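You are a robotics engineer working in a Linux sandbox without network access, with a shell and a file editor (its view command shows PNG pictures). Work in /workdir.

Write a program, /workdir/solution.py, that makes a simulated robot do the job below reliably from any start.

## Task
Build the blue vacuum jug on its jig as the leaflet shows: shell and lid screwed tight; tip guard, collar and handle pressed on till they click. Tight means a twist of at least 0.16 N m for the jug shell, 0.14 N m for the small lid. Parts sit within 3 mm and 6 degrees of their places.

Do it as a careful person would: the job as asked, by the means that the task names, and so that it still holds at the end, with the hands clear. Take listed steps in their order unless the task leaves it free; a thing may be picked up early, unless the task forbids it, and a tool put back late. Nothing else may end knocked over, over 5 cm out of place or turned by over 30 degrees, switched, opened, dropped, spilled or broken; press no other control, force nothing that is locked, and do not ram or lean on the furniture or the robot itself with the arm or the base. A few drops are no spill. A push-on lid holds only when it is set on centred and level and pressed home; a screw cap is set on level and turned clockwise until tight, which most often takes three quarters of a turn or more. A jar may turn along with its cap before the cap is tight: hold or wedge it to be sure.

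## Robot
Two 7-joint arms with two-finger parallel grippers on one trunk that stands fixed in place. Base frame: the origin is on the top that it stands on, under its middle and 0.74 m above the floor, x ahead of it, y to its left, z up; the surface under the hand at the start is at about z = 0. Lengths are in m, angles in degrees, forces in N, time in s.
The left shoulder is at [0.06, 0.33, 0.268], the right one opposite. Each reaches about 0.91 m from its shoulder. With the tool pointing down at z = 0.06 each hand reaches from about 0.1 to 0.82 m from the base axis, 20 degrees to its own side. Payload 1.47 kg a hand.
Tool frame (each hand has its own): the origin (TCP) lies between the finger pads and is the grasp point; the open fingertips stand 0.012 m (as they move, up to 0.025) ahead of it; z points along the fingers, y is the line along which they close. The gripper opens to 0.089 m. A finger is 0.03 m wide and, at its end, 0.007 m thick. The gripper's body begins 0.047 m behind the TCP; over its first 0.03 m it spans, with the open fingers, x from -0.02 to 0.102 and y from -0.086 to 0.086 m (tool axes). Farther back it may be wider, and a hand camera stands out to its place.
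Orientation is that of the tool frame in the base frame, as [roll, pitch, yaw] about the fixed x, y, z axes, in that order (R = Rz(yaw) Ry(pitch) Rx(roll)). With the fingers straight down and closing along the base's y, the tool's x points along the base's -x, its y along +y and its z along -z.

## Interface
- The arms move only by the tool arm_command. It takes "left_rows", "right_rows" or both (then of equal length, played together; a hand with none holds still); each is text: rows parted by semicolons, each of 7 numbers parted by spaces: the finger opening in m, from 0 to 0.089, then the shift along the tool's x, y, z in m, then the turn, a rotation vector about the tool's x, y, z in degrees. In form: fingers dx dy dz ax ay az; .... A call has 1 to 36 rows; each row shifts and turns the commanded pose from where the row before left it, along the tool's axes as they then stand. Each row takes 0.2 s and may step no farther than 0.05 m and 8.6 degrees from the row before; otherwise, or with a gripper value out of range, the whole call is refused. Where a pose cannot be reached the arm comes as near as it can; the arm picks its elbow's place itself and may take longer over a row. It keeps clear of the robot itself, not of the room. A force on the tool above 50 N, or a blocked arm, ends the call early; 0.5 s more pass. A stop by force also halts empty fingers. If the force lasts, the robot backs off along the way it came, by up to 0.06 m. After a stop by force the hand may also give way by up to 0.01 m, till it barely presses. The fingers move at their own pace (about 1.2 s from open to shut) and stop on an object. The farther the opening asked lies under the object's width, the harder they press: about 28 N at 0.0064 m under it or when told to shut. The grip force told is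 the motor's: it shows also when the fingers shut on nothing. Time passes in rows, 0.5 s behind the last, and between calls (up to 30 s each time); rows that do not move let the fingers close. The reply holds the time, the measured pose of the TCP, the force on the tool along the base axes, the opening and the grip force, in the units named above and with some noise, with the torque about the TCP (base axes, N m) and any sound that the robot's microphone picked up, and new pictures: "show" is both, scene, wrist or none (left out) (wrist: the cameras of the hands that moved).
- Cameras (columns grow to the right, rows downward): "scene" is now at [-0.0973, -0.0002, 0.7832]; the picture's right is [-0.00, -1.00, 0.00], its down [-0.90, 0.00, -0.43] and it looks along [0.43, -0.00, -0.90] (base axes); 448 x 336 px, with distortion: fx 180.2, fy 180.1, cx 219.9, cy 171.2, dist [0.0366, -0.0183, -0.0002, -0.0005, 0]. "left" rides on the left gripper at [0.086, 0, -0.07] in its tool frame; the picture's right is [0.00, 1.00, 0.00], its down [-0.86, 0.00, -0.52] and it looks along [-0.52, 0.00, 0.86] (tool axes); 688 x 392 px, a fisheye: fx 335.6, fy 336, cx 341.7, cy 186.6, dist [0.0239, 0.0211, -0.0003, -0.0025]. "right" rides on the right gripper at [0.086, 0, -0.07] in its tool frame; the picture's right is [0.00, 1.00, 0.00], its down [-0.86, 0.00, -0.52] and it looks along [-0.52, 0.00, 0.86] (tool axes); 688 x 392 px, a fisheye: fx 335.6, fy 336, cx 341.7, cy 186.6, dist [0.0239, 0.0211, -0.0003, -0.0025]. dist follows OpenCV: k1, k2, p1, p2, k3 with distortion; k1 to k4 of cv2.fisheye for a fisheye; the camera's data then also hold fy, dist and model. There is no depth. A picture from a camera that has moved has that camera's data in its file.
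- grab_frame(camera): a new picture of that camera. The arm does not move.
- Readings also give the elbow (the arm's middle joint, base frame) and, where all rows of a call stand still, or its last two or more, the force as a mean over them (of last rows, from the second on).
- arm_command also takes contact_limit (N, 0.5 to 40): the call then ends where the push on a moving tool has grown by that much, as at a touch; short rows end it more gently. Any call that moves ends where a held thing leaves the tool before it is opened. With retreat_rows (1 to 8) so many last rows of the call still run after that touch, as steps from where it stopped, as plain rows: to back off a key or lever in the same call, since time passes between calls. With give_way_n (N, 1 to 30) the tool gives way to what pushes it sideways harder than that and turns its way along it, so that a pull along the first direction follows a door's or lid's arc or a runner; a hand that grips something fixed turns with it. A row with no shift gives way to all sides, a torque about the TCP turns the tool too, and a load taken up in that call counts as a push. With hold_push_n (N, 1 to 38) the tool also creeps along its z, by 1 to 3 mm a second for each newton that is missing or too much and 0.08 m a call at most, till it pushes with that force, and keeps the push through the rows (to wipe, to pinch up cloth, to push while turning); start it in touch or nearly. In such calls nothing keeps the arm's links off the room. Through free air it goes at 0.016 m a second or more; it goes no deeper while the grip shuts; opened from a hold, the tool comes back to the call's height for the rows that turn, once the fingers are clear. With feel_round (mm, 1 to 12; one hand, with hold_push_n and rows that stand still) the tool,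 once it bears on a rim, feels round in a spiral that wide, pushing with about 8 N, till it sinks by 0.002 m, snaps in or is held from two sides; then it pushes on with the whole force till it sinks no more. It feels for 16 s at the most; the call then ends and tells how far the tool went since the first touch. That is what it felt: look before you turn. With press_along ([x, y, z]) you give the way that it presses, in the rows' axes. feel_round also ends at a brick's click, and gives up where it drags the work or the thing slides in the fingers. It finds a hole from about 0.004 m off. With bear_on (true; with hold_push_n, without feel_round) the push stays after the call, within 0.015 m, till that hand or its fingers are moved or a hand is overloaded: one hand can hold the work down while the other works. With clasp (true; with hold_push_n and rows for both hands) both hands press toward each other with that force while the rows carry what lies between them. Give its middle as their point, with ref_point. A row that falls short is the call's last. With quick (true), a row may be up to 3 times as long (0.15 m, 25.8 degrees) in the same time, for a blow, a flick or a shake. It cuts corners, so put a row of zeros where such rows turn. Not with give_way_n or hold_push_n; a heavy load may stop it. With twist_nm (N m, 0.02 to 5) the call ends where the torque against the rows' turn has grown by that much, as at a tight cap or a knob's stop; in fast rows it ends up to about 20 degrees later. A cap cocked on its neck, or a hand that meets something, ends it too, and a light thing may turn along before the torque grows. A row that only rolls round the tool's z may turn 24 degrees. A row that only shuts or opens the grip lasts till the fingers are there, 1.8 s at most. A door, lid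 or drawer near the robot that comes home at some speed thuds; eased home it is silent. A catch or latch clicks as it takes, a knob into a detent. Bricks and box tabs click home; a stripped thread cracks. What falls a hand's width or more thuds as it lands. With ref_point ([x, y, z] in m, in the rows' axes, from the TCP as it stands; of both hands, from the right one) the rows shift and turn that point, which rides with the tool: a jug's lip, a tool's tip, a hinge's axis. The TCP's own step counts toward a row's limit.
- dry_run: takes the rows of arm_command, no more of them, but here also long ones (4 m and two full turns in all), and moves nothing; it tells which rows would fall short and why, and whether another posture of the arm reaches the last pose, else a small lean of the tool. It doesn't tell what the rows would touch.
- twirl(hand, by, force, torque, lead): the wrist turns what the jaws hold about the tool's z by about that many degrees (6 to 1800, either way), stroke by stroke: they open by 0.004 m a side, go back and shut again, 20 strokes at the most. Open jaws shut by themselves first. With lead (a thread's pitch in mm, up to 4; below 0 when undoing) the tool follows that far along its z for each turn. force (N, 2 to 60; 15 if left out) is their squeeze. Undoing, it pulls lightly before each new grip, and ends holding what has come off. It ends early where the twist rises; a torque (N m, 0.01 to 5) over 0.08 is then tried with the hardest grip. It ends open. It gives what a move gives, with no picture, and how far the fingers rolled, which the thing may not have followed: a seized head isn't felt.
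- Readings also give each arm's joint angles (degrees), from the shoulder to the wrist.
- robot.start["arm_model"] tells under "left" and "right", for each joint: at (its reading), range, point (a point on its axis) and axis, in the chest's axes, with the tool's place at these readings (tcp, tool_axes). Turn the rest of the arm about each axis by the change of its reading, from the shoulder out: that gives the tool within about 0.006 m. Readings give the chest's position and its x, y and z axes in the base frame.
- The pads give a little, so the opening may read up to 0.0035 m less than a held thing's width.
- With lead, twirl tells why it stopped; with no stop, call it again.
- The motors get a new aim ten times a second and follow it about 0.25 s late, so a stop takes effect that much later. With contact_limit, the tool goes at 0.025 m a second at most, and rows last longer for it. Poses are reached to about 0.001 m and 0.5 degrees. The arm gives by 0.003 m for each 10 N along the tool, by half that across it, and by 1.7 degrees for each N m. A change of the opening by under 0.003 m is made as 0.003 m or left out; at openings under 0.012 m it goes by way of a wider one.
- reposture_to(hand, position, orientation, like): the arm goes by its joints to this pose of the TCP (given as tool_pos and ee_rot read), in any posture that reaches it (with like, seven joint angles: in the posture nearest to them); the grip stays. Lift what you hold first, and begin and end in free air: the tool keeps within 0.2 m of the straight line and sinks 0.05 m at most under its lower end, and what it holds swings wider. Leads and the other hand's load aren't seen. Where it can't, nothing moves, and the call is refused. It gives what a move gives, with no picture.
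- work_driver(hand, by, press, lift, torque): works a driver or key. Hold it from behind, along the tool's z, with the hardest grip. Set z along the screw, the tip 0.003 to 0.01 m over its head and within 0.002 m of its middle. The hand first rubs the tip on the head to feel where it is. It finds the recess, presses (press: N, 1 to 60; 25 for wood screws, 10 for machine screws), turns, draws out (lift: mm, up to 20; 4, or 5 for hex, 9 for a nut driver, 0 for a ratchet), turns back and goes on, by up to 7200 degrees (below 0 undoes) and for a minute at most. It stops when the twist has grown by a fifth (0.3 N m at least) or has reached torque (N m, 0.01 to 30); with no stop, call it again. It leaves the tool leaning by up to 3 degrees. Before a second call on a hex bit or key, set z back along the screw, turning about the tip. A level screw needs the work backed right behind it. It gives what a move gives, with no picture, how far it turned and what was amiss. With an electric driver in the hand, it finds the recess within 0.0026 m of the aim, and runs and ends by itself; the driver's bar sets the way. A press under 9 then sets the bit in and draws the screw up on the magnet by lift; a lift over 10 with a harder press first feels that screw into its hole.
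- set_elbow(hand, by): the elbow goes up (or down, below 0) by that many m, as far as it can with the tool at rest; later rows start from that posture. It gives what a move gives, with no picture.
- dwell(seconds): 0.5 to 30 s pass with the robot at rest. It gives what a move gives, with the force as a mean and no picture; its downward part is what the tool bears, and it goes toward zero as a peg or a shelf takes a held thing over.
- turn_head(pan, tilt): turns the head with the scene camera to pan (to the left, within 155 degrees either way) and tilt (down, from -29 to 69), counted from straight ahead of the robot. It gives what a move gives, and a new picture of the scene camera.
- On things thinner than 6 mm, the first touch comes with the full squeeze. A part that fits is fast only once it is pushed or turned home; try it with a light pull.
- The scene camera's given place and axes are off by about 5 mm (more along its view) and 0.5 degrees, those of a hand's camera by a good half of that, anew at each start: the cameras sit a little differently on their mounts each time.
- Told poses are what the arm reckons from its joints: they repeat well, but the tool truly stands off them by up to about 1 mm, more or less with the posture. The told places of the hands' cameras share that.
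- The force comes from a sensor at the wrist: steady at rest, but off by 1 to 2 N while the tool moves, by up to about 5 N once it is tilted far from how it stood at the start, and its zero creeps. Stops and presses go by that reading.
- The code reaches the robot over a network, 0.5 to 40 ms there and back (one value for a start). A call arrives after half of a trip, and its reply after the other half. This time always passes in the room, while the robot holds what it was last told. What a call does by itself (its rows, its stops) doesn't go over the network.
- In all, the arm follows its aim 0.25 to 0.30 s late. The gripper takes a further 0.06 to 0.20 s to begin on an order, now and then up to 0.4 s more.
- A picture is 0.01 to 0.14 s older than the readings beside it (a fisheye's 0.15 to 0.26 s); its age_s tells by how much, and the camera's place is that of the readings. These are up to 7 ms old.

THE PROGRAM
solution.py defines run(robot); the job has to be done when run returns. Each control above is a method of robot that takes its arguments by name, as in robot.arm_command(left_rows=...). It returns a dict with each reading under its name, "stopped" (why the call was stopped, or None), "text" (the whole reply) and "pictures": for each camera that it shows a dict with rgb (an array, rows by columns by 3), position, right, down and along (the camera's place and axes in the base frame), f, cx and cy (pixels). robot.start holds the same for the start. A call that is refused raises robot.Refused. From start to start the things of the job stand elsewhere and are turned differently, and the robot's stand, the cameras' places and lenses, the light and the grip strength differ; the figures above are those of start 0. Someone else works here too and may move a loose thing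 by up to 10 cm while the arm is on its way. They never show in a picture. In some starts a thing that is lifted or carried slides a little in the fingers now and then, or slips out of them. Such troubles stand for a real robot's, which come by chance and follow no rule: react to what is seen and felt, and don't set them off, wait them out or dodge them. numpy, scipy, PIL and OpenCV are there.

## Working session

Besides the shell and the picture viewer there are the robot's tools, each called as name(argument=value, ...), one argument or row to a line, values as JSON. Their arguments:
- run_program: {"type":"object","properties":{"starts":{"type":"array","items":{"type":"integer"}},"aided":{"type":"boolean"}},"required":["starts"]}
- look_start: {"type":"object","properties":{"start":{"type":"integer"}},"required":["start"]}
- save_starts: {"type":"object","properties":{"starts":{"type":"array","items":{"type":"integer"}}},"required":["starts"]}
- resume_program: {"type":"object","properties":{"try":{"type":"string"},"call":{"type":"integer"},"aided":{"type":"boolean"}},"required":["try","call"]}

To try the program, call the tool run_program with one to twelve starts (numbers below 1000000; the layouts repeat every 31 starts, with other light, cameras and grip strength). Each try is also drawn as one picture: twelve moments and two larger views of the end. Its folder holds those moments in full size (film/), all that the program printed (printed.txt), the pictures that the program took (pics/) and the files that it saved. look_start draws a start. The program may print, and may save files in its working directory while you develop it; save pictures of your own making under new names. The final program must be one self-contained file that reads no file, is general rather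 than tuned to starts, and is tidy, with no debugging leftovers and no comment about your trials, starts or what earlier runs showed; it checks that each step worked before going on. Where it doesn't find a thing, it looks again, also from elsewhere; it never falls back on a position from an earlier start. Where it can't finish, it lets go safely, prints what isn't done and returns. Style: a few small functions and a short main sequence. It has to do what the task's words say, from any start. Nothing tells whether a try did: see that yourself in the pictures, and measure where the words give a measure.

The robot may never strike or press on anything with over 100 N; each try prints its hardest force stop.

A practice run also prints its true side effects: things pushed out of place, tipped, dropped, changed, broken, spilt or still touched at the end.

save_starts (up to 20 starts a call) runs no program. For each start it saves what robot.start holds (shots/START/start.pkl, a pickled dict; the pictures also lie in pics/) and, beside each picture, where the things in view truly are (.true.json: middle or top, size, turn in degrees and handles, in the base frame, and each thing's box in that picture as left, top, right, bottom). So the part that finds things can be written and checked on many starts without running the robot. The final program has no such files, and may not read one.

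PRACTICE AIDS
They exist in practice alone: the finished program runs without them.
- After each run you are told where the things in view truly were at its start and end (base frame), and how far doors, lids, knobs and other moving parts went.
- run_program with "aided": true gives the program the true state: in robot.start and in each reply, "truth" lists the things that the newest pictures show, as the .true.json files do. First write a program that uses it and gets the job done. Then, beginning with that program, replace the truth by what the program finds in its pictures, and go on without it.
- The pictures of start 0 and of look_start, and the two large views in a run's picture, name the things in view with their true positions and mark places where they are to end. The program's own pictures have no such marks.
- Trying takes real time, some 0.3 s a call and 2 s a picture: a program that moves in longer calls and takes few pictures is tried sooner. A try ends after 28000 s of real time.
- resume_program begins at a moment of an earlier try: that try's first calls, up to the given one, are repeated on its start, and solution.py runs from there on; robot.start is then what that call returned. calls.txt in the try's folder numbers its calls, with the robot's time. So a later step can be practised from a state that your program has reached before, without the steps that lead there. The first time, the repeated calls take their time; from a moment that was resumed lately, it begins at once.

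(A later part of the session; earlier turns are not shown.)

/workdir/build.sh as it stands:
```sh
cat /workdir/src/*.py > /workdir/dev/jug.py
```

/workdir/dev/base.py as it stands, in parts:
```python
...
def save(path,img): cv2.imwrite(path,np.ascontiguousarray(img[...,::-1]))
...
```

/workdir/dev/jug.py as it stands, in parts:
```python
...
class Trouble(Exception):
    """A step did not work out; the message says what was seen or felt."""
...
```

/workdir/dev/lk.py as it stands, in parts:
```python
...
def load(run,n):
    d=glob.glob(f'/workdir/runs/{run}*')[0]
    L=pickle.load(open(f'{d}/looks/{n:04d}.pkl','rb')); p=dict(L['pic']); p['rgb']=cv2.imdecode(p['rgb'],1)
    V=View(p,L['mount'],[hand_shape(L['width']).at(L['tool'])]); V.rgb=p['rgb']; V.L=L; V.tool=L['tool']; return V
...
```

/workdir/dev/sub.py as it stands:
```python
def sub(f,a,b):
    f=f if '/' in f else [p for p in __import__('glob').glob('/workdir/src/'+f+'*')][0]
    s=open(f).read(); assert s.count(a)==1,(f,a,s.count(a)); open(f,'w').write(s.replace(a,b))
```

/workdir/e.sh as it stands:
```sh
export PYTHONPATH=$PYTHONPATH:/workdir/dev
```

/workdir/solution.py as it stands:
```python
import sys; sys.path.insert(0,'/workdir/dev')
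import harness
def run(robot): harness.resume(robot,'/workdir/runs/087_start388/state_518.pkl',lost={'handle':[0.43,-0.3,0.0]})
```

```bash
cd /workdir && cat src/3_vision.py
```

```text
# ---------------------------------------------------------------- seeing

TINT_AXES = np.array([[1 / 3, -1, -0.5], [1 / 3, 0, 1], [1 / 3, 1, -0.5]])


def sample(image, pixels):
    if not pixels.size:
        return np.zeros(pixels.shape[:-1] + image.shape[2:])
    grid = pixels.astype(np.float32).reshape(-1, pixels.shape[-2], 2)
    return cv2.remap(image, grid, None, cv2.INTER_LINEAR).reshape(pixels.shape[:-1] + image.shape[2:])


def square(reach, step):
    """Level shifts that fill a square."""
    steps = np.arange(-math.ceil(reach / step), math.ceil(reach / step) + 1) * step
    return np.array(list(itertools.product(steps, steps, [0])))


def bench_grid(spans, level, cell):
    x, y = (np.arange(low, high, cell) for low, high in spans)
    return np.stack(np.broadcast_arrays(x[:, None], y, level), -1)


def edge_field(tone, floor):
    """Per pixel: the edge's direction as a doubled-angle vector of length 0 to 1, and its contrast."""
    smooth = cv2.GaussianBlur(tone, (0, 0), 0.7)
    gx, gy = cv2.Sobel(smooth, -1, 1, 0) / 8, cv2.Sobel(smooth, -1, 0, 1) / 8
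    power = (gx * gx + gy * gy).sum(2)
    scale = power + max(floor ** 2, 6 * np.median(power[power > 0]))
    return np.dstack([(gx * gx - gy * gy).sum(2) / scale, 2 * (gx * gy).sum(2) / scale, np.sqrt(power)])


def adjust(misfit, count):
    """Robust least squares for `count` unknowns, each in units of its expected spread around zero."""
    x = np.zeros(count)
    for scale in (20, 5, 2, 1, 0.5, 0.5, 0.5):
        errors = misfit(x)
        J = np.array([misfit(x + 0.01 * step) - errors for step in np.eye(count)]) / 0.01
        weighted = J / (1 + (errors / scale) ** 2)
        x -= np.linalg.solve(weighted @ J.T + np.eye(count), weighted @ errors + x)
    return x


class View:
    """A hand camera's picture, with the camera's pose and the solids that are in its way."""

    def __init__(self, picture, mount, blinds):
        axes = np.array([picture[name] for name in ("right", "down", "along")]).T
        self.told = Pose(picture["position"], Rotation.from_matrix(axes).as_matrix())
        self.pose, self.blinds = self.told @ mount, blinds
        self.focal, self.middle = np.array([picture["f"], picture["fy"]]), np.array([picture["cx"], picture["cy"]])
        self.lens = [*picture["dist"][::-1], 1]
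        self.tone = np.log(picture["rgb"].astype(np.float32) + 15)
        self.field = edge_field(self.tone, 0.025)
        self.free = np.pad(np.ones(np.array(self.tone.shape[:2]) - 8, np.float32), 4)

    def project(self, points, camera=None):
        local = (points - (camera or self.pose).p) @ (camera or self.pose).R
        off = norm(local[..., :2]) + 1e-9
        angle = np.arctan2(off, local[..., 2])
        bent = angle * np.polyval(self.lens, np.minimum(angle, 1.3) ** 2)
        return local[..., :2] * (bent / off)[..., None] * self.focal + self.middle

    def covers(self, pixels):
        return sample(self.free, pixels) > 0.5

    def claim(self, shape, pose):
        """Leave the pixels of a known thing out of all later searches."""
        for hull in shape.hulls:
            corners = cv2.convexHull(np.clip(self.project(pose.apply(hull)), -1e4, 1e4).round().astype(np.int32))
            cv2.fillConvexPoly(self.free, corners, 0)
            cv2.polylines(self.free, [corners], True, 0, 2)

    def discount(self, shape, pose):
        """Leave just the edges of a known thing out, for something may lie on it."""
        points, directions, _ = self.outline(shape, pose)
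        ends = self.project(points[:, None] + [[-1.7 * MM], [1.7 * MM]] * directions[:, None])
        cv2.polylines(self.free, list(ends.round().astype(np.int32)), False, 0, 4)

    def trace(self, points, directions):
        """The pixels of edge points, and the edges' normals in the picture."""
        pixels = self.project(points)
        along = self.project(points + MM * directions) - pixels
        return pixels, along[..., ::-1] * [1, -1] / norm(along)[..., None]

    def outline(self, shape, pose):
        """Points and directions of the shape's edges that this picture should show, and what share of all they are."""
        points, directions = shape.edges(pose.inverse().apply(self.pose.p))
        points, directions = pose.apply(points), directions @ pose.R.T
        facing = ~hidden(points, self.pose.p, [shape.at(pose)])
        shown = facing & self.covers(self.project(points)) & ~hidden(points, self.pose.p, self.blinds)
        return points[shown], directions[shown], shown.sum() / max(facing.sum(), 1)

    def evidence(self, pixels, normals):
        """How clearly an edge with the given normal runs through each pixel (-1 to 1), and its contrast."""
        field_here = sample(self.field, pixels)
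        nx, ny = normals[..., 0], normals[..., 1]
        return field_here[..., 0] * (nx * nx - ny * ny) + field_here[..., 1] * 2 * nx * ny, field_here[..., 2]

    def match(self, pixels, normals, reach):
        """For each pixel, how far along its normal the nearest edge lies (nan beyond `reach`)."""
        offsets = np.arange(-reach - 0.5, reach + 0.6, 0.5)
        clear, contrast = self.evidence(pixels[:, None] + offsets[:, None] * normals[:, None], normals[:, None])
        before, here, after = contrast[:, :-2], contrast[:, 1:-1], contrast[:, 2:]
        peak = (here > before) & (here >= after) & (clear[:, 1:-1] > 0.3)
        exact = offsets[1:-1] + 0.25 * (before - after) / np.minimum(before - 2 * here + after, -1e-9)
        nearest = np.where(peak, abs(exact), np.inf).argmin(1)
        return np.where(peak.any(1), exact[np.arange(len(pixels)), nearest], np.nan)

    def misfit(self, shape, pose, reach):
        """A function that tells how far the edges seen lie from the shape's, for another pose of it or the camera."""
        points, directions, _ = self.outline(shape, pose)
        pixels, normals = self.trace(points, directions)
        seen = pixels + self.match(pixels, normals, reach)[:, None] * normals
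        points, normals, seen = (a[np.isfinite(seen[:, 0])] for a in (pose.inverse().apply(points), normals, seen))
        return lambda other, camera=None: ((self.project(other.apply(points), camera) - seen) * normals).sum(1)

    def agreement(self, shape, pose, sight=0.25):
        """The share of the shape's edges that the picture shows in place; nan if under `sight` of them are in view."""
        points, directions, shown = self.outline(shape, pose)
        return (abs(self.match(*self.trace(points, directions), 1.5)) < 1).mean() if shown > sight else math.nan

    def support(self, shape, pose, shifts):
        """For each shift of the pose, how clearly the picture has edges where the shape's would be."""
        points, directions, _ = self.outline(shape, pose)
        return self.evidence(*self.trace(points + shifts[:, None], directions))[0].sum(1) / max(len(points), 1)

    def fit(self, shape, pose, play, frame=None):
        """Fit the pose to the nearest edges; `play` is how far it may shift along and turn about the frame's axes."""
        frame = frame or Pose(pose.p)
        local = frame.inverse() @ pose

        def moved(x):
            return frame @ nudged(Pose([0, 0, 0]), play * x) @ local

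        for reach in (3, 2, 1.5):
            misfit = self.misfit(shape, pose, reach)
            pose = moved(adjust(lambda x: misfit(moved(x)), 6))
        return pose

    @cached_property
    def gaps(self):
        """For each of twelve directions, how far each pixel is from an edge that runs that way; nan if not free."""
        plain = [np.uint8(self.field[..., :2] @ way[:2] * self.free < 0.6) for way in circle(1, 0, 12)]
        return np.where(self.free, [cv2.distanceTransform(mask, cv2.DIST_L2, 3) for mask in plain], np.nan)

    def likeness(self, shape, middles, turns, slack):
        """For many poses at once, how much of the shape's edges lies within about `slack` of the picture's."""
        picks, counts = shape.aspects
        eyes = np.einsum("nij,ni->nj", turns, self.pose.p - middles)
        sides = (eyes @ shape.SIDES.T).argmax(1)
        points, directions = (picks[sides] @ turns.transpose(0, 2, 1)[:, None]).transpose(1, 0, 2, 3)
        pixels, normals = self.trace(points + middles[:, None], directions)
        ways = np.round(np.arctan2(normals[..., 1], normals[..., 0]) * 12 / math.pi).astype(int) % 12
        x, y = np.clip(pixels + 0.5, 0, np.array(self.free.shape[::-1]) - 1).astype(int).transpose(2, 0, 1)
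        far = self.gaps[ways, y, x] * (norm(eyes) / self.focal[0] / slack)[:, None]
        return np.nan_to_num(1 / (1 + far * far) - 0.3).mean(1) * np.sqrt(counts[sides] / counts.max())

    def locate(self, thing, pose, reach, spins=None):
        """The pose of a thing at rest within `reach` of the given one and turned from it by about one of the spins."""
        level = pose.tilt < 8 or (pose.tilt > 172 and len(thing.headings) == 1)
        spins = spins or (thing.headings if level else NEARLY)
        pixel = norm(thing.middle(pose) - self.pose.p) / self.focal[0]
        pose = slide(thing.shape, [pose], square(reach, pixel), [self])
        pose = slide(thing.shape, [pose.spun(s, thing.middle(pose)) for s in spins], square(5 * pixel, pixel), [self])
        return self.fit(thing.shape, pose, np.array([3 * MM, 3 * MM, 0.3 * MM, 0, 0, 3 * (len(spins) > 1)]))

    def plan(self, level, cell):
        """The picture laid onto the level plane at that height: cell centres, log colours and what is in sight."""
        coarse = bench_grid(BENCH, level, 0.012)
        shown = self.covers(self.project(coarse))
        shown[shown] = ~hidden(coarse[shown], self.pose.p, self.blinds)
        covered = np.vstack([coarse[shown], self.pose.p])[:, :2]
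        places = bench_grid(np.array([covered.min(0) - 0.012, covered.max(0) + 0.012]).T, level, cell)
        pixels = self.project(places)
        clear = self.covers(pixels) & (sample(np.float32(shown), (places[..., 1::-1] - BENCH[::-1, 0]) / 0.012) > 0)
        blur = 0.4 * cell * self.focal[0] / (self.pose.p[2] - level)
        return places, sample(cv2.GaussianBlur(self.tone, (0, 0), blur), pixels), clear

    @cached_property
    def bench_tone(self):
        _, tones, clear = self.plan(0, 0.01)
        return np.median(tones[clear], 0)

    def guesses(self, thing, rest, tint):
        """(score, pose) for the places where the thing, resting that way, matches the picture in outline and tint."""
        eye = rest.inverse().apply(3 * UP)
        points, directions = thing.shape.edges(eye)
        shown = ~hidden(points, eye, [thing.shape.distance]) & (abs(directions @ rest.R[2]) < 0.7)
        points, directions = rest.apply(points[shown]), directions[shown] @ rest.R.T
        level = np.percentile(points[:, 2], 70 - rest.tilt / 3)
        near = abs(points[:, 2] - level) < 0.012 + rest.tilt / 5000
        middle = (points[near].min(0) + points[near].max(0)) / 2 * [1, 1, 0] * (rest.tilt > 0)
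        points, directions = points[near] - middle, directions[near]
        size = np.median(norm(points[:, :2]))
        headings = ANY_WAY[::2] if rest.tilt else [0] if len(thing.shape.section) else thing.headings
        cell = max(0.0015, size / (12 if len(headings) > 1 else 20))
        places, tones, clear = self.plan(level, cell)
        edges = cv2.split(edge_field(tones, 0.04) * clear[..., None])
        half = int(norm(points[:, :2]).max() / cell) + 2
        spins, maps = [turn("z", degrees) for degrees in headings], []
        for spin in spins:
            dx, dy = spin[:2] @ directions.T
            kernels = np.zeros((2 * half + 1, 2 * half + 1, 2), np.float32)
            np.add.at(kernels, tuple(np.round(spin[:2] @ points.T / cell).astype(int) + half),
                      np.column_stack([dx * dx - dy * dy, -2 * dx * dy]) / len(points))
            maps.append(sum(cv2.filter2D(edges[k], -1, kernels[..., k]) for k in (0, 1)))
        tints = (cv2.GaussianBlur(tones, (0, 0), 0.5 * size / cell) - self.bench_tone) @ TINT_AXES
        unlike = np.maximum(0, abs(tints - tint) - np.array([0.3, 0.06, 0.03]) * thing.sheen) @ [0.5, 2, 4]
        scores, found = np.max(maps, 0) - unlike, []
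        for _ in range(3):
            best = np.unravel_index(scores.argmax(), scores.shape)
            spin = spins[np.argmax([m[best] for m in maps])]
            found.append((scores[best], Pose(places[best] * [1, 1, 0] - spin @ middle, spin) @ rest))
            scores[norm(places - places[best]) < 0.025] = -1
        return found


class Sighting:
    """Stands in for a shape, with just the edges that one picture showed of it, and just where it showed them.
    Long edges are thinned out, so that no direction outweighs the others."""

    def __init__(self, view, shape, pose):
        points, directions, _ = view.outline(shape, pose)
        pixels, normals = view.trace(points, directions)
        across = np.cross(points - view.pose.p, directions) / 100
        share = view.match(pixels, normals, 3) / ((view.project(points + across) - pixels) * normals).sum(1)
        points = pose.inverse().apply(points + share[:, None] * across)
        ways = np.round(np.arctan2(*normals.T) * 4 / math.pi) % 4
        groups = [np.flatnonzero(np.isfinite(share) & (ways == way)) for way in range(4)]
        most = max(16, np.sort([len(group) for group in groups])[2])
        picks = np.concatenate([group[::math.ceil(len(group) / most) or 1] for group in groups])
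        self.seen = np.array([points, directions @ pose.R])[:, picks]

    def edges(self, eye):
        return self.seen

    def at(self, pose):
        return lambda points: np.ones(len(points))

    def turned(self, view, pose):
        """The pose, turned about its own axis if the edges that do not run round that axis clearly call for it."""
        outward = abs(self.seen.prod(0)[:, :2].sum(1)) > 0.3 * norm(self.seen[0, :, :2])
        points, directions = self.seen[:, outward]
        poses = [pose @ Pose(R=turn("z", angle / 2)) for angle in range(-24, 25)]
        scores = [view.evidence(*view.trace(each.apply(points), directions @ each.R.T))[0].sum() for each in poses]
        return poses[np.argmax(scores)] if max(scores) - scores[24] > 0.15 * max(len(points), 10) else pose


def slide(shape, poses, shifts, views):
    """The one of the poses, moved by the one of the shifts, that lays the shape's edges best on the pictures'."""
    scores = np.array([sum(view.support(shape, pose, shifts) for view in views) for pose in poses])
    index, shift = np.unravel_index(scores.argmax(), scores.shape)
    return poses[index].shifted(shifts[shift]) if scores.max() > 0 else poses[0]


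def confirm(thing, pose, views):
    """How well the views agree on a thing near that pose (nan unless two cover it), and its pose in the best one."""
    poses = [view.locate(thing, pose, 0.010) for view in views]
    shares = np.array([view.agreement(thing.shape, seen) for view, seen in zip(views, poses)])
    weights = np.isfinite(shares) / norm([view.pose.p - pose.p for view in views]) ** 3
    if np.count_nonzero(weights) < 2:
        return math.nan, pose
    return np.nansum(shares * weights) / weights.sum(), poses[np.nanargmax(shares * weights)]


def find(thing, views, hints=()):
    """The pose of a thing on the bench if the views agree on it, else None. `hints` are poses worth a try."""
    guesses = [(score, pose, view) for view in views for rest, tint in ((Pose([0, 0, 0]), thing.tint), *thing.tumbled)
               for score, pose in view.guesses(thing, rest, tint) if score > 0.35]
    guesses = sorted(guesses, key=lambda guess: -guess[0])[:8] + [(0.6, h, view) for h in hints for view in views]
    best, found = 0, None
    for score, pose, view in guesses:
        if score / 2 + 1 < best or (found and norm(pose.p - found.p) < 0.008):
            continue
        pose = view.locate(thing, pose, 0.004 + thing.shape.radius / 6)
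        if view.agreement(thing.shape, pose) > 0.8 * thing.least(pose):
            share, pose = confirm(thing, pose, views)
            if share > thing.least(pose) and score / 2 + share > best:
                best, found = score / 2 + share, pose
    return found


def scatter(thing, low, high, count, rng):
    """Middles and orientations for a thing whose lowest point is somewhere in a box, most of them much like a rest."""
    def shaken(turns):
        return Rotation.from_rotvec(rng.normal(0, 0.2, (len(turns), 3))).as_matrix() @ turns

    pool = Rotation.random(1200, rng).as_matrix()
    for start in range(0, 1200, 100):
        other = shaken(pool[start:])
        lower = thing.shape.depth(other) < thing.shape.depth(pool[start:])
        pool[start:][lower] = other[lower]
    pool[::8] = np.eye(3)
    picks, places = rng.integers(1200, size=count), rng.uniform(low, high, (count, 3))
    places[::2, 2] = low[2]
    spins = Rotation.from_rotvec(np.outer(rng.uniform(0, 2 * math.pi, count), UP)).as_matrix()
    return places + np.outer(thing.shape.depth(pool)[picks], UP), spins @ pool[picks]


def hunt(thing, views, low, high):
    """The likeliest poses of a thing that may lie any way up in a box: random ones, bettered in ever smaller steps."""
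    def score(middles, turns, slack):
        return sum(view.likeness(shape, middles, turns, max(slack * size, 0.6 * MM)) for view in views)

    shape, rng = thing.shape, np.random.default_rng(0)
    size = np.median(norm(np.vstack(shape.hulls) - shape.middle))
    batches = [scatter(thing, low, high, 5000, rng) for _ in range(4 + int(np.prod((high - low)[:2]) / size ** 2 / 40))]
    scores = np.concatenate([score(*batch, 0.2) for batch in batches])
    middles, turns = (np.concatenate(part) for part in zip(*batches))
    for count, spread in zip(np.geomspace(400, 6, 24).astype(int), np.geomspace(0.2, 0.03, 24)):
        order = np.argsort(-scores)[:5000]
        kinds = np.round(np.hstack([middles / size, turns[:, :, 2]])[order] * 2)
        best = order[np.sort(np.unique(kinds, axis=0, return_index=True)[1])[:count]]
        steps = rng.normal(0, spread, (len(best), 2000 // count, 6)) * (np.arange(2000 // count) > 0)[:, None]
        middles = (middles[best, None] + 0.7 * size * steps[..., :3]).reshape(-1, 3)
        turns = Rotation.from_rotvec(steps[..., 3:].reshape(-1, 3)).as_matrix() @ turns[best].repeat(2000 // count, 0)
        middles[:, 2] = np.maximum(middles[:, 2], shape.depth(turns))
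        scores = score(middles, turns, spread)
        keep = scores.reshape(len(best), -1).argmax(1) + np.arange(len(best)) * (2000 // count)
        middles, turns, scores = middles[keep], turns[keep], scores[keep]
    return [Pose(middle - R @ shape.middle, R) for middle, R in zip(middles, turns)]


def fit_all(shape, pose, views):
    """Fit all six freedoms of the pose to the nearest edges in all views."""
    def moved(x):
        return nudged(pose @ Pose(shape.middle), x * [2 * MM, 2 * MM, 2 * MM, 3, 3, 3]) @ Pose(-shape.middle)

    for reach in (3, 2, 1.5):
        misfits = [view.misfit(shape, pose, reach) for view in views]
        pose = moved(adjust(lambda x: np.concatenate([misfit(moved(x)) for misfit in misfits]), 6))
    return pose


def agreed(thing, pose, views):
    """How far the views, on the whole, show the thing's edges in place."""
    shares = np.array([view.agreement(thing.shape, pose, 0.15) for view in views])
    return shares[np.isfinite(shares)].mean() if np.isfinite(shares).any() else 0


def rating(thing, pose, views, solids):
    """The likeness of the thing at that pose; nothing if it would stand in a solid or its edges are not there."""
    points = pose.apply(np.vstack(thing.shape.hulls))
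    if np.percentile(np.min([solid(points) for solid in solids], 0), 5) < -2.5 * MM:
        return 0
    likeness = np.mean([view.likeness(thing.shape, thing.middle(pose)[None], pose.R[None], 0.8 * MM) for view in views])
    return likeness * (agreed(thing, pose, views) > 0.4)


def calibrate(views, jig):
    """The camera's offset on its mount and the jig's pose, from one hand's views of the jig."""
    def state(x):
        return (nudged(Pose([0, 0, 0]), x[:6] * [3 * MM, 3 * MM, 5 * MM, 0.3, 0.3, 0.3]),
                nudged(jig, x[6:] * [5 * MM, 5 * MM, 0.5 * MM, 0.1, 0.1, 1]))

    def errors(x):
        mount, pose = state(x)
        return np.concatenate([misfit(pose, view.told @ mount) for misfit, view in zip(misfits, views)])

    loose = np.array([3 * MM, 3 * MM, 6 * MM, 0.5, 0.5, 1])
    poses = [view.fit(JIG.shape, view.locate(JIG, jig, 0.014, range(-3, 4)), loose) for view in views]
    misfits = [view.misfit(JIG.shape, pose, 1.5) for view, pose in zip(views, poses)]
    for reach in (3, 2, 1.5):
        mount, pose = state(adjust(errors, 12))
        for view in views:
            view.pose = view.told @ mount
        misfits = [view.misfit(JIG.shape, pose, reach) for view in views]
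    if not np.nanmedian([view.agreement(JIG.shape, pose) for view in views]) > 0.4:
        raise Trouble("the pictures of the jig do not agree with each other")
    return mount, Pose(pose.p * [1, 1, 0], turn("z", pose.yaw))
```

```bash
cd /workdir && grep -h "REFUSED" runs/0[6-8]*/log.txt | awk '{print $4}' | sort | uniq -c; grep -h "^EXC" runs/0[6-8]*/printed.txt | sort | uniq -c; grep -l "^EXC" runs/0[6-8]*/printed.txt | while read f; do grep -q "dev abort" $f || echo $f; done; grep -n "Refused" dev/jug.py
```

```text
     82 reposture_to
     14 EXC SystemError('dev abort')
      2 EXC SystemError('done')
      2 EXC SystemError()
runs/070_start300/printed.txt
runs/072_start300/printed.txt
runs/074_start300/printed.txt
runs/075_start300/printed.txt
1105:            except self.cell.robot.Refused:
```

```bash
cd /workdir && . ./e.sh && cd dev && python - <<'E'
from sub import sub
sub('5','''        reply = getattr(self.robot, name)(**arguments)
''','''        try:
            reply = getattr(self.robot, name)(**arguments)
        except self.robot.Refused as refusal:
            raise Trouble(f"{name} is refused ({refusal})") from refusal
''')
sub('4','''            except self.cell.robot.Refused:''','''            except Trouble:''')
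sub('1','''import contextlib
''','''"""Builds the blue vacuum jug on its jig, in the leaflet's order.

The hand cameras find the things by fitting their known edges to the pictures. Each part is then taken, lined up above
the jug, and set on, pressed till it clicks or screwed till it is tight. After a trouble the hands are cleared, what is
in doubt is looked for again, and the step is tried anew. `run`, at the end, is the main sequence."""
import contextlib
''')
E
cd .. && sh build.sh && cp dev/jug.py solution.py && awk 'length>120' solution.py; python -c "import solution" && grep -nE "open\(|pickle|truth|import os|sys\." solution.py; cp solution.py dev/final_candidate.py; md5sum solution.py
```

```text
33a997c66289e31a52b9d7ae4302633f  solution.py
```

run_program(
  starts=[400,401,402,403,404,405,406,407,408,409,410,411],
)

```text
start 400: the program ran to its end; ended at 901 s after 622 calls; force stops 1, the hardest at 50 N; side effects: none; picture: runs/089_start400/film.png
truly, at the start (base frame, m): small base cap middle [0.117, -0.037, 0.01], turned -170.0 degrees; rubber cushion middle [0.405, 0.07, 0.006], turned 83.0 degrees; glass liner middle [0.316, 0.103, 0.068], turned 160.0 degrees; neck gasket middle [0.301, 0.191, 0.006], turned -106.0 degrees; trim ring middle [0.388, -0.225, 0.002], turned 157.0 degrees; short strainer middle [0.222, -0.23, 0.021], turned -155.0 degrees; tip guard middle [0.212, 0.012, 0.006], turned -108.0 degrees; jug shell middle [0.094, 0.173, 0.043], turned 168.0 degrees; spout collar middle [0.416, -0.097, 0.018], turned -64.0 degrees; jug handle middle [0.415, -0.351, 0.064], turned 90.0 degrees; small lid middle [0.307, -0.459, 0.016], turned 5.0 degrees; leaflet middle [0.584, -0.09, 0.133], turned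 -90.0 degrees
truly, at the end (base frame, m): small base cap middle [0.28, -0.09, 0.022], turned -154.0 degrees; trim ring middle [0.28, -0.09, 0.146], turned -173.0 degrees; short strainer middle [0.281, -0.09, 0.15], turned -126.0 degrees; jug shell middle [0.28, -0.09, 0.092], turned 157.0 degrees; spout collar middle [0.28, -0.089, 0.167], turned -89.0 degrees; jug handle middle [0.279, -0.032, 0.132], turned -89.0 degrees; small lid middle [0.28, -0.083, 0.188], turned -90.0 degrees
moving the shell to a free place
collar: the left hand did not get there (stopped in row 3 (left hand): the held thing left the tool; the commanded pose is now the measured one)
the jug is built

start 401: the program ran to its end; ended at 1246 s after 837 calls; force stops 1, the hardest at 50 N; side effects: none; picture: runs/089_start401/film.png
truly, at the start (base frame, m): small base cap middle [0.141, 0.021, 0.01], turned -76.0 degrees; rubber cushion middle [0.195, 0.373, 0.006], turned -171.0 degrees; glass liner middle [0.47, 0.324, 0.068], turned 14.0 degrees; neck gasket middle [0.172, 0.153, 0.006], turned 4.0 degrees; trim ring middle [0.353, -0.399, 0.002], turned 177.0 degrees; short strainer middle [0.399, -0.028, 0.021], turned 172.0 degrees; tip guard middle [0.234, 0.241, 0.006], turned -113.0 degrees; jug shell middle [0.403, 0.154, 0.043], turned -14.0 degrees; spout collar middle [0.362, -0.127, 0.018], turned -113.0 degrees; jug handle middle [0.415, -0.251, 0.064], turned 90.0 degrees; small lid middle [0.178, -0.132, 0.016], turned -116.0 degrees; leaflet middle [0.584, 0.01, 0.133], turned -90.0 degrees
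truly, at the end (base frame, m): small base cap middle [0.28, 0.01, 0.022], turned -95.0 degrees; trim ring middle [0.281, 0.01, 0.146], turned -118.0 degrees; jug shell middle [0.28, 0.01, 0.092], turned -50.0 degrees; spout collar middle [0.28, 0.011, 0.167], turned -90.0 degrees; jug handle middle [0.28, 0.068, 0.132], turned -89.0 degrees; small lid middle [0.28, 0.017, 0.188], turned -90.0 degrees
moving the cushion to a free place
moving the shell to a free place
cushion: the fingers stand at 42.3 mm, not at 34.8
moving the cushion to a free place
gasket: the right hand did not get there (stopped in row 1 (right hand): the force on the tool passed its limit at 50 N (the readings are from after the stop); the commanded pose is now the measured one)
moving the shell to a free place
the jug is built

start 402: the program ran to its end; ended at 1108 s after 736 calls; force stops 0; side effects: none; picture: runs/089_start402/film.png
truly, at the start (base frame, m): small base cap middle [0.087, 0.091, 0.01], turned -180.0 degrees; rubber cushion middle [0.201, 0.27, 0.006], turned 27.0 degrees; glass liner middle [0.375, -0.01, 0.044], turned 102.0 degrees; neck gasket middle [0.266, 0.384, 0.006], turned 33.0 degrees; trim ring middle [0.184, 0.109, 0.002], turned 162.0 degrees; short strainer middle [0.502, -0.27, 0.021], turned 69.0 degrees; tip guard middle [0.424, 0.392, 0.006], turned -144.0 degrees; jug shell middle [0.315, 0.146, 0.043], turned -169.0 degrees; spout collar middle [0.274, -0.209, 0.018], turned 84.0 degrees; jug handle middle [0.365, -0.301, 0.064], turned 90.0 degrees; small lid middle [0.265, -0.323, 0.016], turned 153.0 degrees; leaflet middle [0.52, -0.007, 0.133], turned -92.0 degrees
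truly, at the end (base frame, m): small base cap middle [0.23, -0.04, 0.022], turned 146.0 degrees; trim ring middle [0.23, -0.039, 0.146], turned 163.0 degrees; jug shell middle [0.23, -0.04, 0.092], turned -104.0 degrees; spout collar middle [0.23, -0.039, 0.167], turned -90.0 degrees; jug handle middle [0.23, 0.018, 0.132], turned -90.0 degrees; small lid middle [0.23, -0.033, 0.188], turned -89.0 degrees
moving the liner to a free place
moving the shell to a free place
moving the strainer to a free place
moving the lid to a free place
the jug is built

start 403: the program ran to its end; ended at 1024 s after 685 calls; force stops 0; side effects: none; picture: runs/089_start403/film.png
truly, at the start (base frame, m): small base cap middle [0.16, 0.216, 0.01], turned -117.0 degrees; rubber cushion middle [0.395, -0.102, 0.006], turned -141.0 degrees; glass liner middle [0.225, 0.063, 0.068], turned -109.0 degrees; neck gasket middle [0.329, 0.274, 0.006], turned 102.0 degrees; trim ring middle [0.103, -0.168, 0.002], turned -49.0 degrees; short strainer middle [0.126, -0.071, 0.021], turned 15.0 degrees; tip guard middle [0.19, -0.008, 0.006], turned -40.0 degrees; jug shell middle [0.393, 0.097, 0.043], turned 67.0 degrees; spout collar middle [0.326, -0.294, 0.018], turned 28.0 degrees; jug handle middle [0.415, -0.351, 0.064], turned 90.0 degrees; small lid middle [0.364, -0.434, 0.016], turned 177.0 degrees; leaflet middle [0.584, -0.09, 0.133], turned -90.0 degrees
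truly, at the end (base frame, m): small base cap middle [0.28, -0.09, 0.022], turned 25.0 degrees; trim ring middle [0.28, -0.09, 0.146], turned -169.0 degrees; jug shell middle [0.28, -0.09, 0.092], turned 26.0 degrees; spout collar middle [0.28, -0.089, 0.167], turned -90.0 degrees; jug handle middle [0.28, -0.032, 0.132], turned -90.0 degrees; small lid middle [0.28, -0.083, 0.188], turned -90.0 degrees
moving the shell to a free place
trim ring: there is no way to it
trim ring: there is no way to it
moving the trim ring to a free place
the jug is built

start 404: the program ran to its end; ended at 1598 s after 1012 calls; force stops 0; side effects: none; picture: runs/089_start404/film.png
truly, at the start (base frame, m): small base cap middle [0.163, -0.002, 0.01], turned 58.0 degrees; rubber cushion middle [0.286, 0.254, 0.006], turned 0.0 degrees; glass liner middle [0.398, 0.279, 0.068], turned 47.0 degrees; neck gasket middle [0.221, 0.381, 0.006], turned -89.0 degrees; trim ring middle [0.083, 0.211, 0.002], turned -74.0 degrees; short strainer middle [0.365, -0.067, 0.021], turned 26.0 degrees; tip guard middle [0.258, 0.305, 0.006], turned -119.0 degrees; jug shell middle [0.431, 0.091, 0.042], turned 51.0 degrees; spout collar middle [0.155, -0.128, 0.018], turned 179.0 degrees; jug handle middle [0.415, -0.151, 0.064], turned 90.0 degrees; small lid middle [0.398, -0.268, 0.016], turned -138.0 degrees; leaflet middle [0.584, 0.11, 0.133], turned -90.0 degrees
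truly, at the end (base frame, m): small base cap middle [0.28, 0.11, 0.022], turned 85.0 degrees; trim ring middle [0.34, -0.055, 0.03], turned -76.0 degrees; short strainer middle [0.281, 0.109, 0.15], turned 20.0 degrees; jug shell middle [0.28, 0.11, 0.092], turned -98.0 degrees; spout collar middle [0.28, 0.111, 0.167], turned -90.0 degrees; jug handle middle [0.28, 0.168, 0.132], turned -90.0 degrees; small lid middle [0.28, 0.117, 0.188], turned -91.0 degrees; leaflet middle [0.584, 0.11, 0.133], turned -90.0 degrees
moving the tip guard to a free place
tip guard: the left hand did not get there (stopped in row 4 (left hand): the held thing left the tool; the commanded pose is now the measured one)
moving the tip guard to a free place
moving the shell to a free place
moving the shell to a free place
moving the trim ring to a free place
trim ring: the fingers stand at 53.6 mm, not at 60.8
moving the trim ring to a free place
trim ring: the right hand did not get there (stopped (right hand): the held thing left the tool; the commanded pose is now the measured one)
trim ring: it is not where it was
strainer: the fingers stand at 45.6 mm, not at 41.0
the jug is built

start 405: the program ran to its end; ended at 1067 s after 703 calls; force stops 0; side effects: none; picture: runs/089_start405/film.png
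truly, at the start (base frame, m): small base cap middle [0.156, 0.213, 0.01], turned 122.0 degrees; rubber cushion middle [0.232, 0.354, 0.006], turned 27.0 degrees; glass liner middle [0.356, 0.448, 0.068], turned -151.0 degrees; neck gasket middle [0.358, 0.022, 0.006], turned 89.0 degrees; trim ring middle [0.199, -0.096, 0.002], turned -42.0 degrees; short strainer middle [0.105, -0.142, 0.021], turned 133.0 degrees; tip guard middle [0.412, 0.342, 0.006], turned 133.0 degrees; jug shell middle [0.302, 0.2, 0.043], turned -162.0 degrees; spout collar middle [0.322, -0.13, 0.018], turned -133.0 degrees; jug handle middle [0.365, -0.251, 0.064], turned 90.0 degrees; small lid middle [0.213, -0.346, 0.016], turned -66.0 degrees; leaflet middle [0.534, 0.01, 0.133], turned -90.0 degrees
truly, at the end (base frame, m): small base cap middle [0.23, 0.01, 0.022], turned 86.0 degrees; trim ring middle [0.23, 0.01, 0.146], turned -13.0 degrees; short strainer middle [0.231, 0.01, 0.15], turned 134.0 degrees; jug shell middle [0.23, 0.01, 0.092], turned 44.0 degrees; spout collar middle [0.23, 0.011, 0.167], turned -90.0 degrees; jug handle middle [0.23, 0.068, 0.132], turned -90.0 degrees; small lid middle [0.23, 0.017, 0.188], turned -89.0 degrees
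moving the shell to a free place
moving the lid to a free place
moving the cushion to a free place
moving the base cap to a free place
the jug is built

start 406: the program ran to its end; ended at 1367 s after 857 calls; force stops 0; side effects: none; picture: runs/089_start406/film.png
truly, at the start (base frame, m): small base cap middle [0.08, 0.223, 0.01], turned -84.0 degrees; rubber cushion middle [0.197, 0.48, 0.006], turned -112.0 degrees; glass liner middle [0.167, 0.405, 0.068], turned 179.0 degrees; neck gasket middle [0.282, 0.255, 0.006], turned 69.0 degrees; trim ring middle [0.137, 0.004, 0.002], turned 45.0 degrees; short strainer middle [0.288, -0.186, 0.021], turned -115.0 degrees; tip guard middle [0.383, 0.201, 0.006], turned 60.0 degrees; jug shell middle [0.342, 0.116, 0.045], turned 12.0 degrees; spout collar middle [0.266, -0.031, 0.018], turned 14.0 degrees; jug handle middle [0.365, -0.151, 0.064], turned 90.0 degrees; small lid middle [0.379, -0.291, 0.016], turned 162.0 degrees; leaflet middle [0.534, 0.132, 0.133], turned -90.0 degrees
truly, at the end (base frame, m): small base cap middle [0.23, 0.11, 0.022], turned -94.0 degrees; trim ring middle [0.23, 0.11, 0.146], turned 105.0 degrees; short strainer middle [0.23, 0.109, 0.15], turned -84.0 degrees; jug shell middle [0.23, 0.11, 0.092], turned -108.0 degrees; spout collar middle [0.23, 0.111, 0.167], turned -89.0 degrees; jug handle middle [0.229, 0.168, 0.132], turned -89.0 degrees; small lid middle [0.23, 0.117, 0.188], turned -90.0 degrees; leaflet middle [0.534, 0.132, 0.133], turned -90.0 degrees
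moving the cushion to a free place
moving the shell to a free place
moving the base cap to a free place
tip guard: the right hand did not get there (stopped (right hand): the held thing left the tool; the commanded pose is now the measured one)
liner: it is not where it was
gasket: the left hand did not get there (stopped in row 4 (left hand): the held thing left the tool; the commanded pose is now the measured one)
the jug is built

start 407: the program ran to its end; ended at 1021 s after 687 calls; force stops 0; side effects: none; picture: runs/089_start407/film.png
truly, at the start (base frame, m): small base cap middle [0.131, 0.078, 0.01], turned 16.0 degrees; rubber cushion middle [0.587, 0.367, 0.006], turned -42.0 degrees; glass liner middle [0.281, 0.297, 0.068], turned -161.0 degrees; neck gasket middle [0.33, 0.384, 0.006], turned -86.0 degrees; trim ring middle [0.346, -0.421, 0.002], turned -159.0 degrees; short strainer middle [0.351, -0.102, 0.021], turned 91.0 degrees; tip guard middle [0.162, 0.239, 0.006], turned 0.0 degrees; jug shell middle [0.363, 0.152, 0.068], turned -79.0 degrees; spout collar middle [0.384, 0.001, 0.018], turned 55.0 degrees; jug handle middle [0.415, -0.251, 0.064], turned 90.0 degrees; small lid middle [0.26, -0.114, 0.016], turned -123.0 degrees; leaflet middle [0.551, 0.098, 0.133], turned -91.0 degrees
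truly, at the end (base frame, m): small base cap middle [0.28, 0.01, 0.022], turned 25.0 degrees; trim ring middle [0.28, 0.01, 0.146], turned -70.0 degrees; jug shell middle [0.28, 0.01, 0.092], turned 101.0 degrees; spout collar middle [0.28, 0.011, 0.167], turned -91.0 degrees; jug handle middle [0.281, 0.068, 0.132], turned -91.0 degrees; small lid middle [0.28, 0.017, 0.188], turned -91.0 degrees; leaflet middle [0.551, 0.098, 0.133], turned -91.0 degrees
moving the tip guard to a free place
moving the cushion to a free place
shell: it is not where it was
the jug is built

start 408: the program ran to its end; ended at 1206 s after 810 calls; force stops 0; side effects: none; picture: runs/089_start408/film.png
truly, at the start (base frame, m): small base cap middle [0.271, 0.355, 0.01], turned 90.0 degrees; rubber cushion middle [0.179, 0.428, 0.006], turned 152.0 degrees; glass liner middle [0.333, 0.591, 0.068], turned -101.0 degrees; neck gasket middle [0.106, 0.45, 0.006], turned -148.0 degrees; trim ring middle [0.318, -0.178, 0.002], turned 105.0 degrees; short strainer middle [0.15, -0.013, 0.021], turned 127.0 degrees; tip guard middle [0.265, 0.471, 0.006], turned 167.0 degrees; jug shell middle [0.405, 0.274, 0.043], turned 68.0 degrees; spout collar middle [0.411, 0.069, 0.018], turned 97.0 degrees; jug handle middle [0.415, -0.051, 0.064], turned 90.0 degrees; small lid middle [0.324, -0.057, 0.016], turned -3.0 degrees; leaflet middle [0.584, 0.21, 0.133], turned -90.0 degrees
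truly, at the end (base frame, m): small base cap middle [0.28, 0.21, 0.022], turned 26.0 degrees; trim ring middle [0.28, 0.209, 0.146], turned 137.0 degrees; jug shell middle [0.28, 0.21, 0.092], turned 123.0 degrees; spout collar middle [0.28, 0.211, 0.167], turned -89.0 degrees; jug handle middle [0.279, 0.268, 0.132], turned -89.0 degrees; small lid middle [0.28, 0.217, 0.188], turned -92.0 degrees; leaflet middle [0.584, 0.21, 0.133], turned -90.0 degrees
moving the cushion to a free place
moving the gasket to a free place
moving the shell to a free place
moving the base cap to a free place
the jug is built

start 409: the program ran to its end; ended at 1535 s after 968 calls; force stops 0; side effects: none; picture: runs/089_start409/film.png
truly, at the start (base frame, m): small base cap middle [0.357, 0.224, 0.01], turned 176.0 degrees; rubber cushion middle [0.122, 0.202, 0.006], turned -57.0 degrees; glass liner middle [0.216, 0.276, 0.068], turned -113.0 degrees; neck gasket middle [0.178, 0.408, 0.006], turned -147.0 degrees; trim ring middle [0.095, -0.074, 0.002], turned -51.0 degrees; short strainer middle [0.101, 0.064, 0.021], turned 77.0 degrees; tip guard middle [0.395, 0.09, 0.006], turned -21.0 degrees; jug shell middle [0.467, 0.409, 0.043], turned 111.0 degrees; spout collar middle [0.254, -0.131, 0.018], turned -135.0 degrees; jug handle middle [0.365, -0.201, 0.064], turned 90.0 degrees; small lid middle [0.138, -0.183, 0.016], turned -53.0 degrees; leaflet middle [0.534, 0.06, 0.133], turned -90.0 degrees
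truly, at the end (base frame, m): small base cap middle [0.23, 0.06, 0.022], turned 146.0 degrees; trim ring middle [0.23, 0.06, 0.146], turned -49.0 degrees; jug shell middle [0.23, 0.06, 0.092], turned 112.0 degrees; spout collar middle [0.23, 0.061, 0.167], turned -89.0 degrees; jug handle middle [0.229, 0.118, 0.132], turned -89.0 degrees; small lid middle [0.23, 0.067, 0.188], turned -88.0 degrees
moving the cushion to a free place
moving the shell to a free place
gasket: the left hand did not get there (stopped (left hand): the held thing left the tool; the commanded pose is now the measured one)
moving the gasket to a free place
moving the gasket to a free place
trim ring: the right hand did not get there (stopped (right hand): the held thing left the tool; the commanded pose is now the measured one)
moving the trim ring to a free place
collar: it is not where it was
the jug is built

start 410: the program ran to its end; ended at 969 s after 663 calls; force stops 1, the hardest at 50 N; side effects: none; picture: runs/089_start410/film.png
truly, at the start (base frame, m): small base cap middle [0.404, 0.291, 0.01], turned -161.0 degrees; rubber cushion middle [0.159, 0.312, 0.006], turned -138.0 degrees; glass liner middle [0.473, 0.459, 0.068], turned -152.0 degrees; neck gasket middle [0.181, 0.435, 0.006], turned 108.0 degrees; trim ring middle [0.503, -0.206, 0.002], turned 125.0 degrees; short strainer middle [0.169, -0.111, 0.021], turned 168.0 degrees; tip guard middle [0.296, 0.434, 0.006], turned 91.0 degrees; jug shell middle [0.411, 0.127, 0.043], turned 37.0 degrees; spout collar middle [0.342, -0.039, 0.018], turned 5.0 degrees; jug handle middle [0.415, -0.151, 0.064], turned 90.0 degrees; small lid middle [0.257, -0.297, 0.016], turned -172.0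 degrees; leaflet middle [0.584, 0.11, 0.133], turned -90.0 degrees
truly, at the end (base frame, m): small base cap middle [0.28, 0.11, 0.022], turned -154.0 degrees; trim ring middle [0.28, 0.11, 0.146], turned 125.0 degrees; short strainer middle [0.281, 0.111, 0.15], turned -160.0 degrees; jug shell middle [0.28, 0.11, 0.092], turned 154.0 degrees; spout collar middle [0.28, 0.111, 0.167], turned -88.0 degrees; jug handle middle [0.278, 0.168, 0.132], turned -88.0 degrees; small lid middle [0.28, 0.117, 0.188], turned -90.0 degrees; leaflet middle [0.584, 0.11, 0.133], turned -90.0 degrees
moving the cushion to a free place
moving the shell to a free place
moving the lid to a free place
the jug is built

start 411: the program ran to its end; ended at 1061 s after 718 calls; force stops 0; side effects: none; picture: runs/089_start411/film.png
truly, at the start (base frame, m): small base cap middle [0.369, -0.106, 0.01], turned 72.0 degrees; rubber cushion middle [0.162, 0.303, 0.006], turned -57.0 degrees; glass liner middle [0.485, 0.311, 0.068], turned -117.0 degrees; neck gasket middle [0.402, 0.184, 0.006], turned -55.0 degrees; trim ring middle [0.245, -0.168, 0.002], turned -58.0 degrees; short strainer middle [0.189, -0.011, 0.021], turned 99.0 degrees; tip guard middle [0.323, 0.163, 0.006], turned -1.0 degrees; jug shell middle [0.204, 0.224, 0.043], turned 94.0 degrees; spout collar middle [0.273, -0.297, 0.018], turned -71.0 degrees; jug handle middle [0.415, -0.251, 0.064], turned 90.0 degrees; small lid middle [0.496, -0.39, 0.016], turned 126.0 degrees; leaflet middle [0.566, 0.015, 0.133], turned -89.0 degrees
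truly, at the end (base frame, m): small base cap middle [0.28, 0.01, 0.022], turned 25.0 degrees; trim ring middle [0.281, 0.01, 0.146], turned -59.0 degrees; short strainer middle [0.28, 0.011, 0.15], turned 150.0 degrees; jug shell middle [0.28, 0.01, 0.092], turned 9.0 degrees; spout collar middle [0.28, 0.011, 0.167], turned -90.0 degrees; jug handle middle [0.28, 0.068, 0.132], turned -90.0 degrees; small lid middle [0.28, 0.017, 0.188], turned -91.0 degrees
moving the shell to a free place
moving the cushion to a free place
moving the collar to a free place
cushion: the fingers stand at 33.3 mm, not at 34.8
the jug is built
```

```bash
cd /workdir && cat dev/final.py; ls runs/089_start404 runs/089_start404/film; ls runs/089_start404/pics | wc -l; ls runs/089_start404/pics | tail -90 | tr '\n' ' '; cat runs/089_start404/printed.txt
```

```text
"""last true place of each part in harness runs"""
import sys,glob,pickle,numpy as np
sys.path.insert(0,'/workdir/dev')
import jug
Z={'small base cap':22,'tip guard':28,'rubber cushion':28,'glass liner':94,'neck gasket':159,'jug shell':92,'trim ring':146,'spout collar':167,'short strainer':150,'small lid':188,'jug handle':132}
Y={'spout collar':1,'small lid':7,'jug handle':57.5}
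for d in sorted(sum([glob.glob(f'/workdir/runs/{a}*') for a in sys.argv[1:]],[])):
    last={}
    for f in sorted(glob.glob(d+'/looks/*.pkl')):
        L=pickle.load(open(f,'rb'))
        for k,t in L['truth'].items(): last[k]=(t,f[-8:-4])
        J=L['where'].get('jig')
    if not last: continue
    j=np.round(J.p,2)*1000; out=[]
    for k,z in Z.items():
        if k not in last: out.append(k.split()[-1]+' ?'); continue
        t,n=last[k]; e=np.array(t['centre'])*1000-j-[0,Y.get(k,0),z]
        tilt=min(t['tilt'],180-t['tilt']) if k.split()[-1] in('guard','cushion','gasket','ring') else t['tilt']
        if np.linalg.norm(e)>1.6 or tilt>1.5: out.append(f"{k.split()[-1]}@{n} {e.round(1)} t{t['tilt']}")
    print(d.split('/')[-1],'; '.join(out))
runs/089_start404:
calls.txt
film
film.png
pics
printed.txt
solution.py

runs/089_start404/film:
00_0s.png
01_39s.png
02_87s.png
03_165s.png
04_236s.png
05_389s.png
06_543s.png
07_829s.png
08_969s.png
09_1132s.png
10_1391s.png
11_1598s.png
288
730_left.json 730_left.png 732_left.json 732_left.png 736_left.json 736_left.png 743_left.json 743_left.png 746_left.json 746_left.png 749_left.json 749_left.png 752_left.json 752_left.png 757_left.json 757_left.png 760_left.json 760_left.png 762_left.json 762_left.png 765_left.json 765_left.png 772_left.json 772_left.png 778_left.json 778_left.png 781_left.json 781_left.png 784_left.json 784_left.png 787_left.json 787_left.png 792_left.json 792_left.png 795_left.json 795_left.png 797_left.json 797_left.png 800_left.json 800_left.png 807_left.json 807_left.png 811_left.json 811_left.png 815_left.json 815_left.png 825_left.json 825_left.png 844_left.json 844_left.png 850_left.json 850_left.png 855_left.json 855_left.png 859_left.json 859_left.png 874_left.json 874_left.png 916_left.json 916_left.png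 923_left.json 923_left.png 927_left.json 927_left.png 941_right.json 941_right.png 944_right.json 944_right.png 946_right.json 946_right.png 949_right.json 949_right.png 954_right.json 954_right.png 957_right.json 957_right.png 960_right.json 960_right.png 963_right.json 963_right.png 970_left.json 970_left.png 975_left.json 975_left.png 978_left.json 978_left.png 988_left.json 988_left.png 995_left.json 995_left.png moving the tip guard to a free place
tip guard: the left hand did not get there (stopped in row 4 (left hand): the held thing left the tool; the commanded pose is now the measured one)
moving the tip guard to a free place
moving the shell to a free place
moving the shell to a free place
moving the trim ring to a free place
trim ring: the fingers stand at 53.6 mm, not at 60.8
moving the trim ring to a free place
trim ring: the right hand did not get there (stopped (right hand): the held thing left the tool; the commanded pose is now the measured one)
trim ring: it is not where it was
strainer: the fingers stand at 45.6 mm, not at 41.0
the jug is built
```

View /workdir/runs/089_start404/film.png

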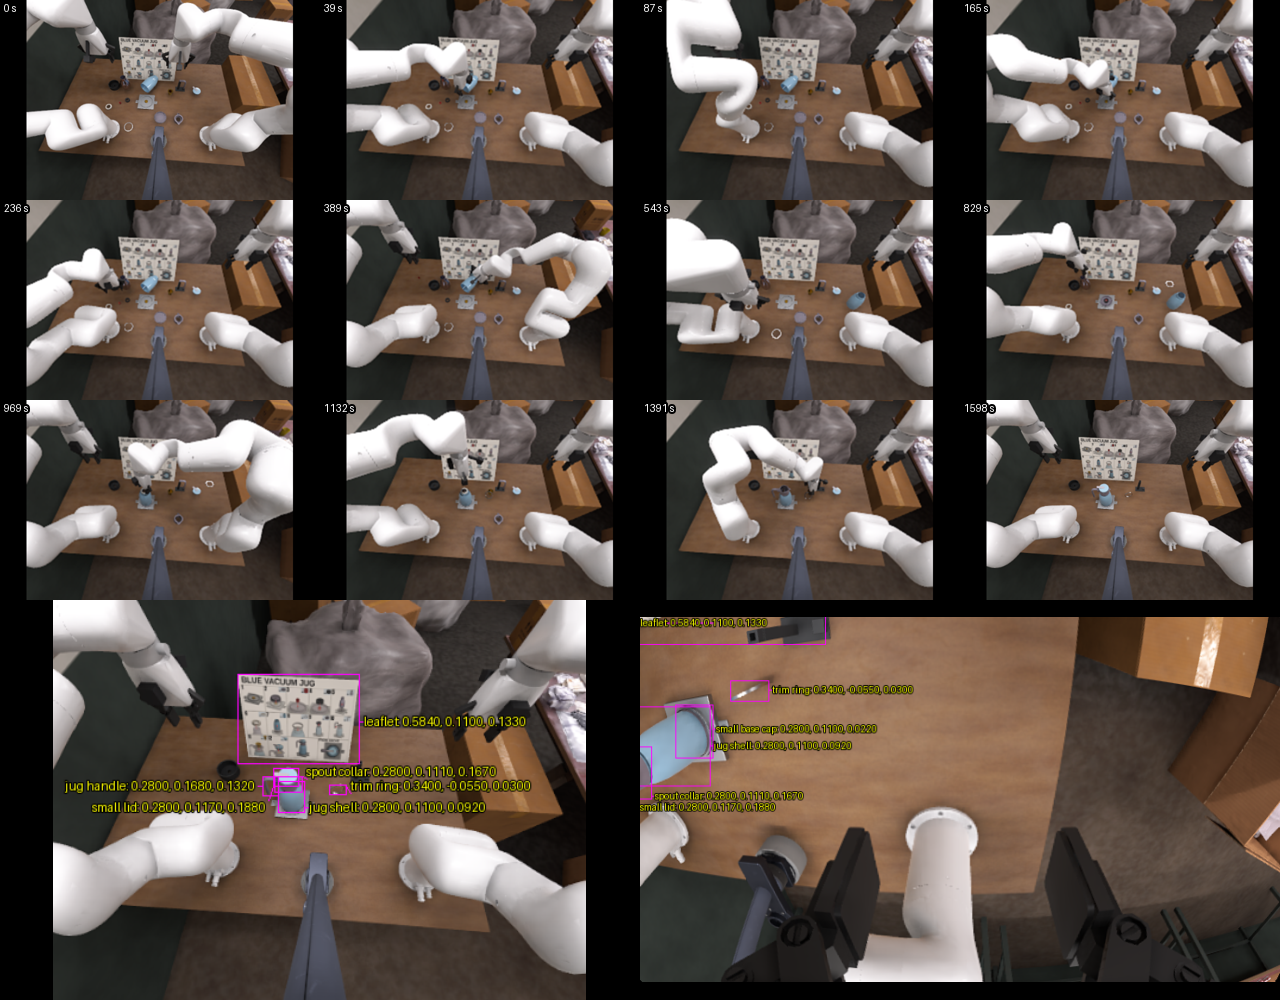

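```bash
cd /workdir && python - <<'E'
import glob,json,numpy as np
from PIL import Image,ImageDraw
fs=sorted(glob.glob('runs/089_start404/pics/*.png'),key=lambda f:int(f.split('/')[-1].split('_')[0]))
fs=[f for f in fs if 640<int(f.split('/')[-1].split('_')[0])<812]
for f in fs:
    j=json.load(open(f[:-4]+'.json')); print(f.split('/')[-1],np.round(j['position'],2),end=' | ')
W,H=344,196
im=Image.new('RGB',(W*5,H*((len(fs)+4)//5)))
for i,f in enumerate(fs):
    a=Image.open(f).resize((W,H)); ImageDraw.Draw(a).text((3,3),f.split('/')[-1],fill='yellow'); im.paste(a,(i%5*W,i//5*H))
im.save('/tmp/a.png'); print(im.size)
E
```

```text
689_right.png [0.27 0.19 0.3 ] | 696_right.png [ 0.57 -0.39  0.15] | 700_right.png [ 0.57 -0.39  0.09] | 703_right.png [ 0.57 -0.39  0.09] | 727_left.png [0.29 0.08 0.3 ] | 730_left.png [ 0.39 -0.05  0.27] | 732_left.png [0.46 0.02 0.27] | 736_left.png [0.32 0.12 0.3 ] | 743_left.png [0.19 0.08 0.37] | 746_left.png [0.31 0.02 0.37] | 749_left.png [0.37 0.08 0.37] | 752_left.png [0.31 0.2  0.37] | 757_left.png [0.2  0.07 0.35] | 760_left.png [0.32 0.02 0.35] | 762_left.png [0.37 0.07 0.35] | 765_left.png [0.32 0.19 0.35] | 772_left.png [ 0.37 -0.    0.26] | 778_left.png [0.19 0.08 0.37] | 781_left.png [0.31 0.02 0.37] | 784_left.png [0.37 0.08 0.37] | 787_left.png [0.31 0.2  0.37] | 792_left.png [0.2  0.08 0.35] | 795_left.png [0.32 0.03 0.35] | 797_left.png [0.37 0.08 0.35] | 800_left.png [0.31 0.2  0.35] | 807_left.png [ 0.09 -0.18  0.17] | 811_left.png [ 0.09 -0.18  0.11] | (1720, 1176)
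```

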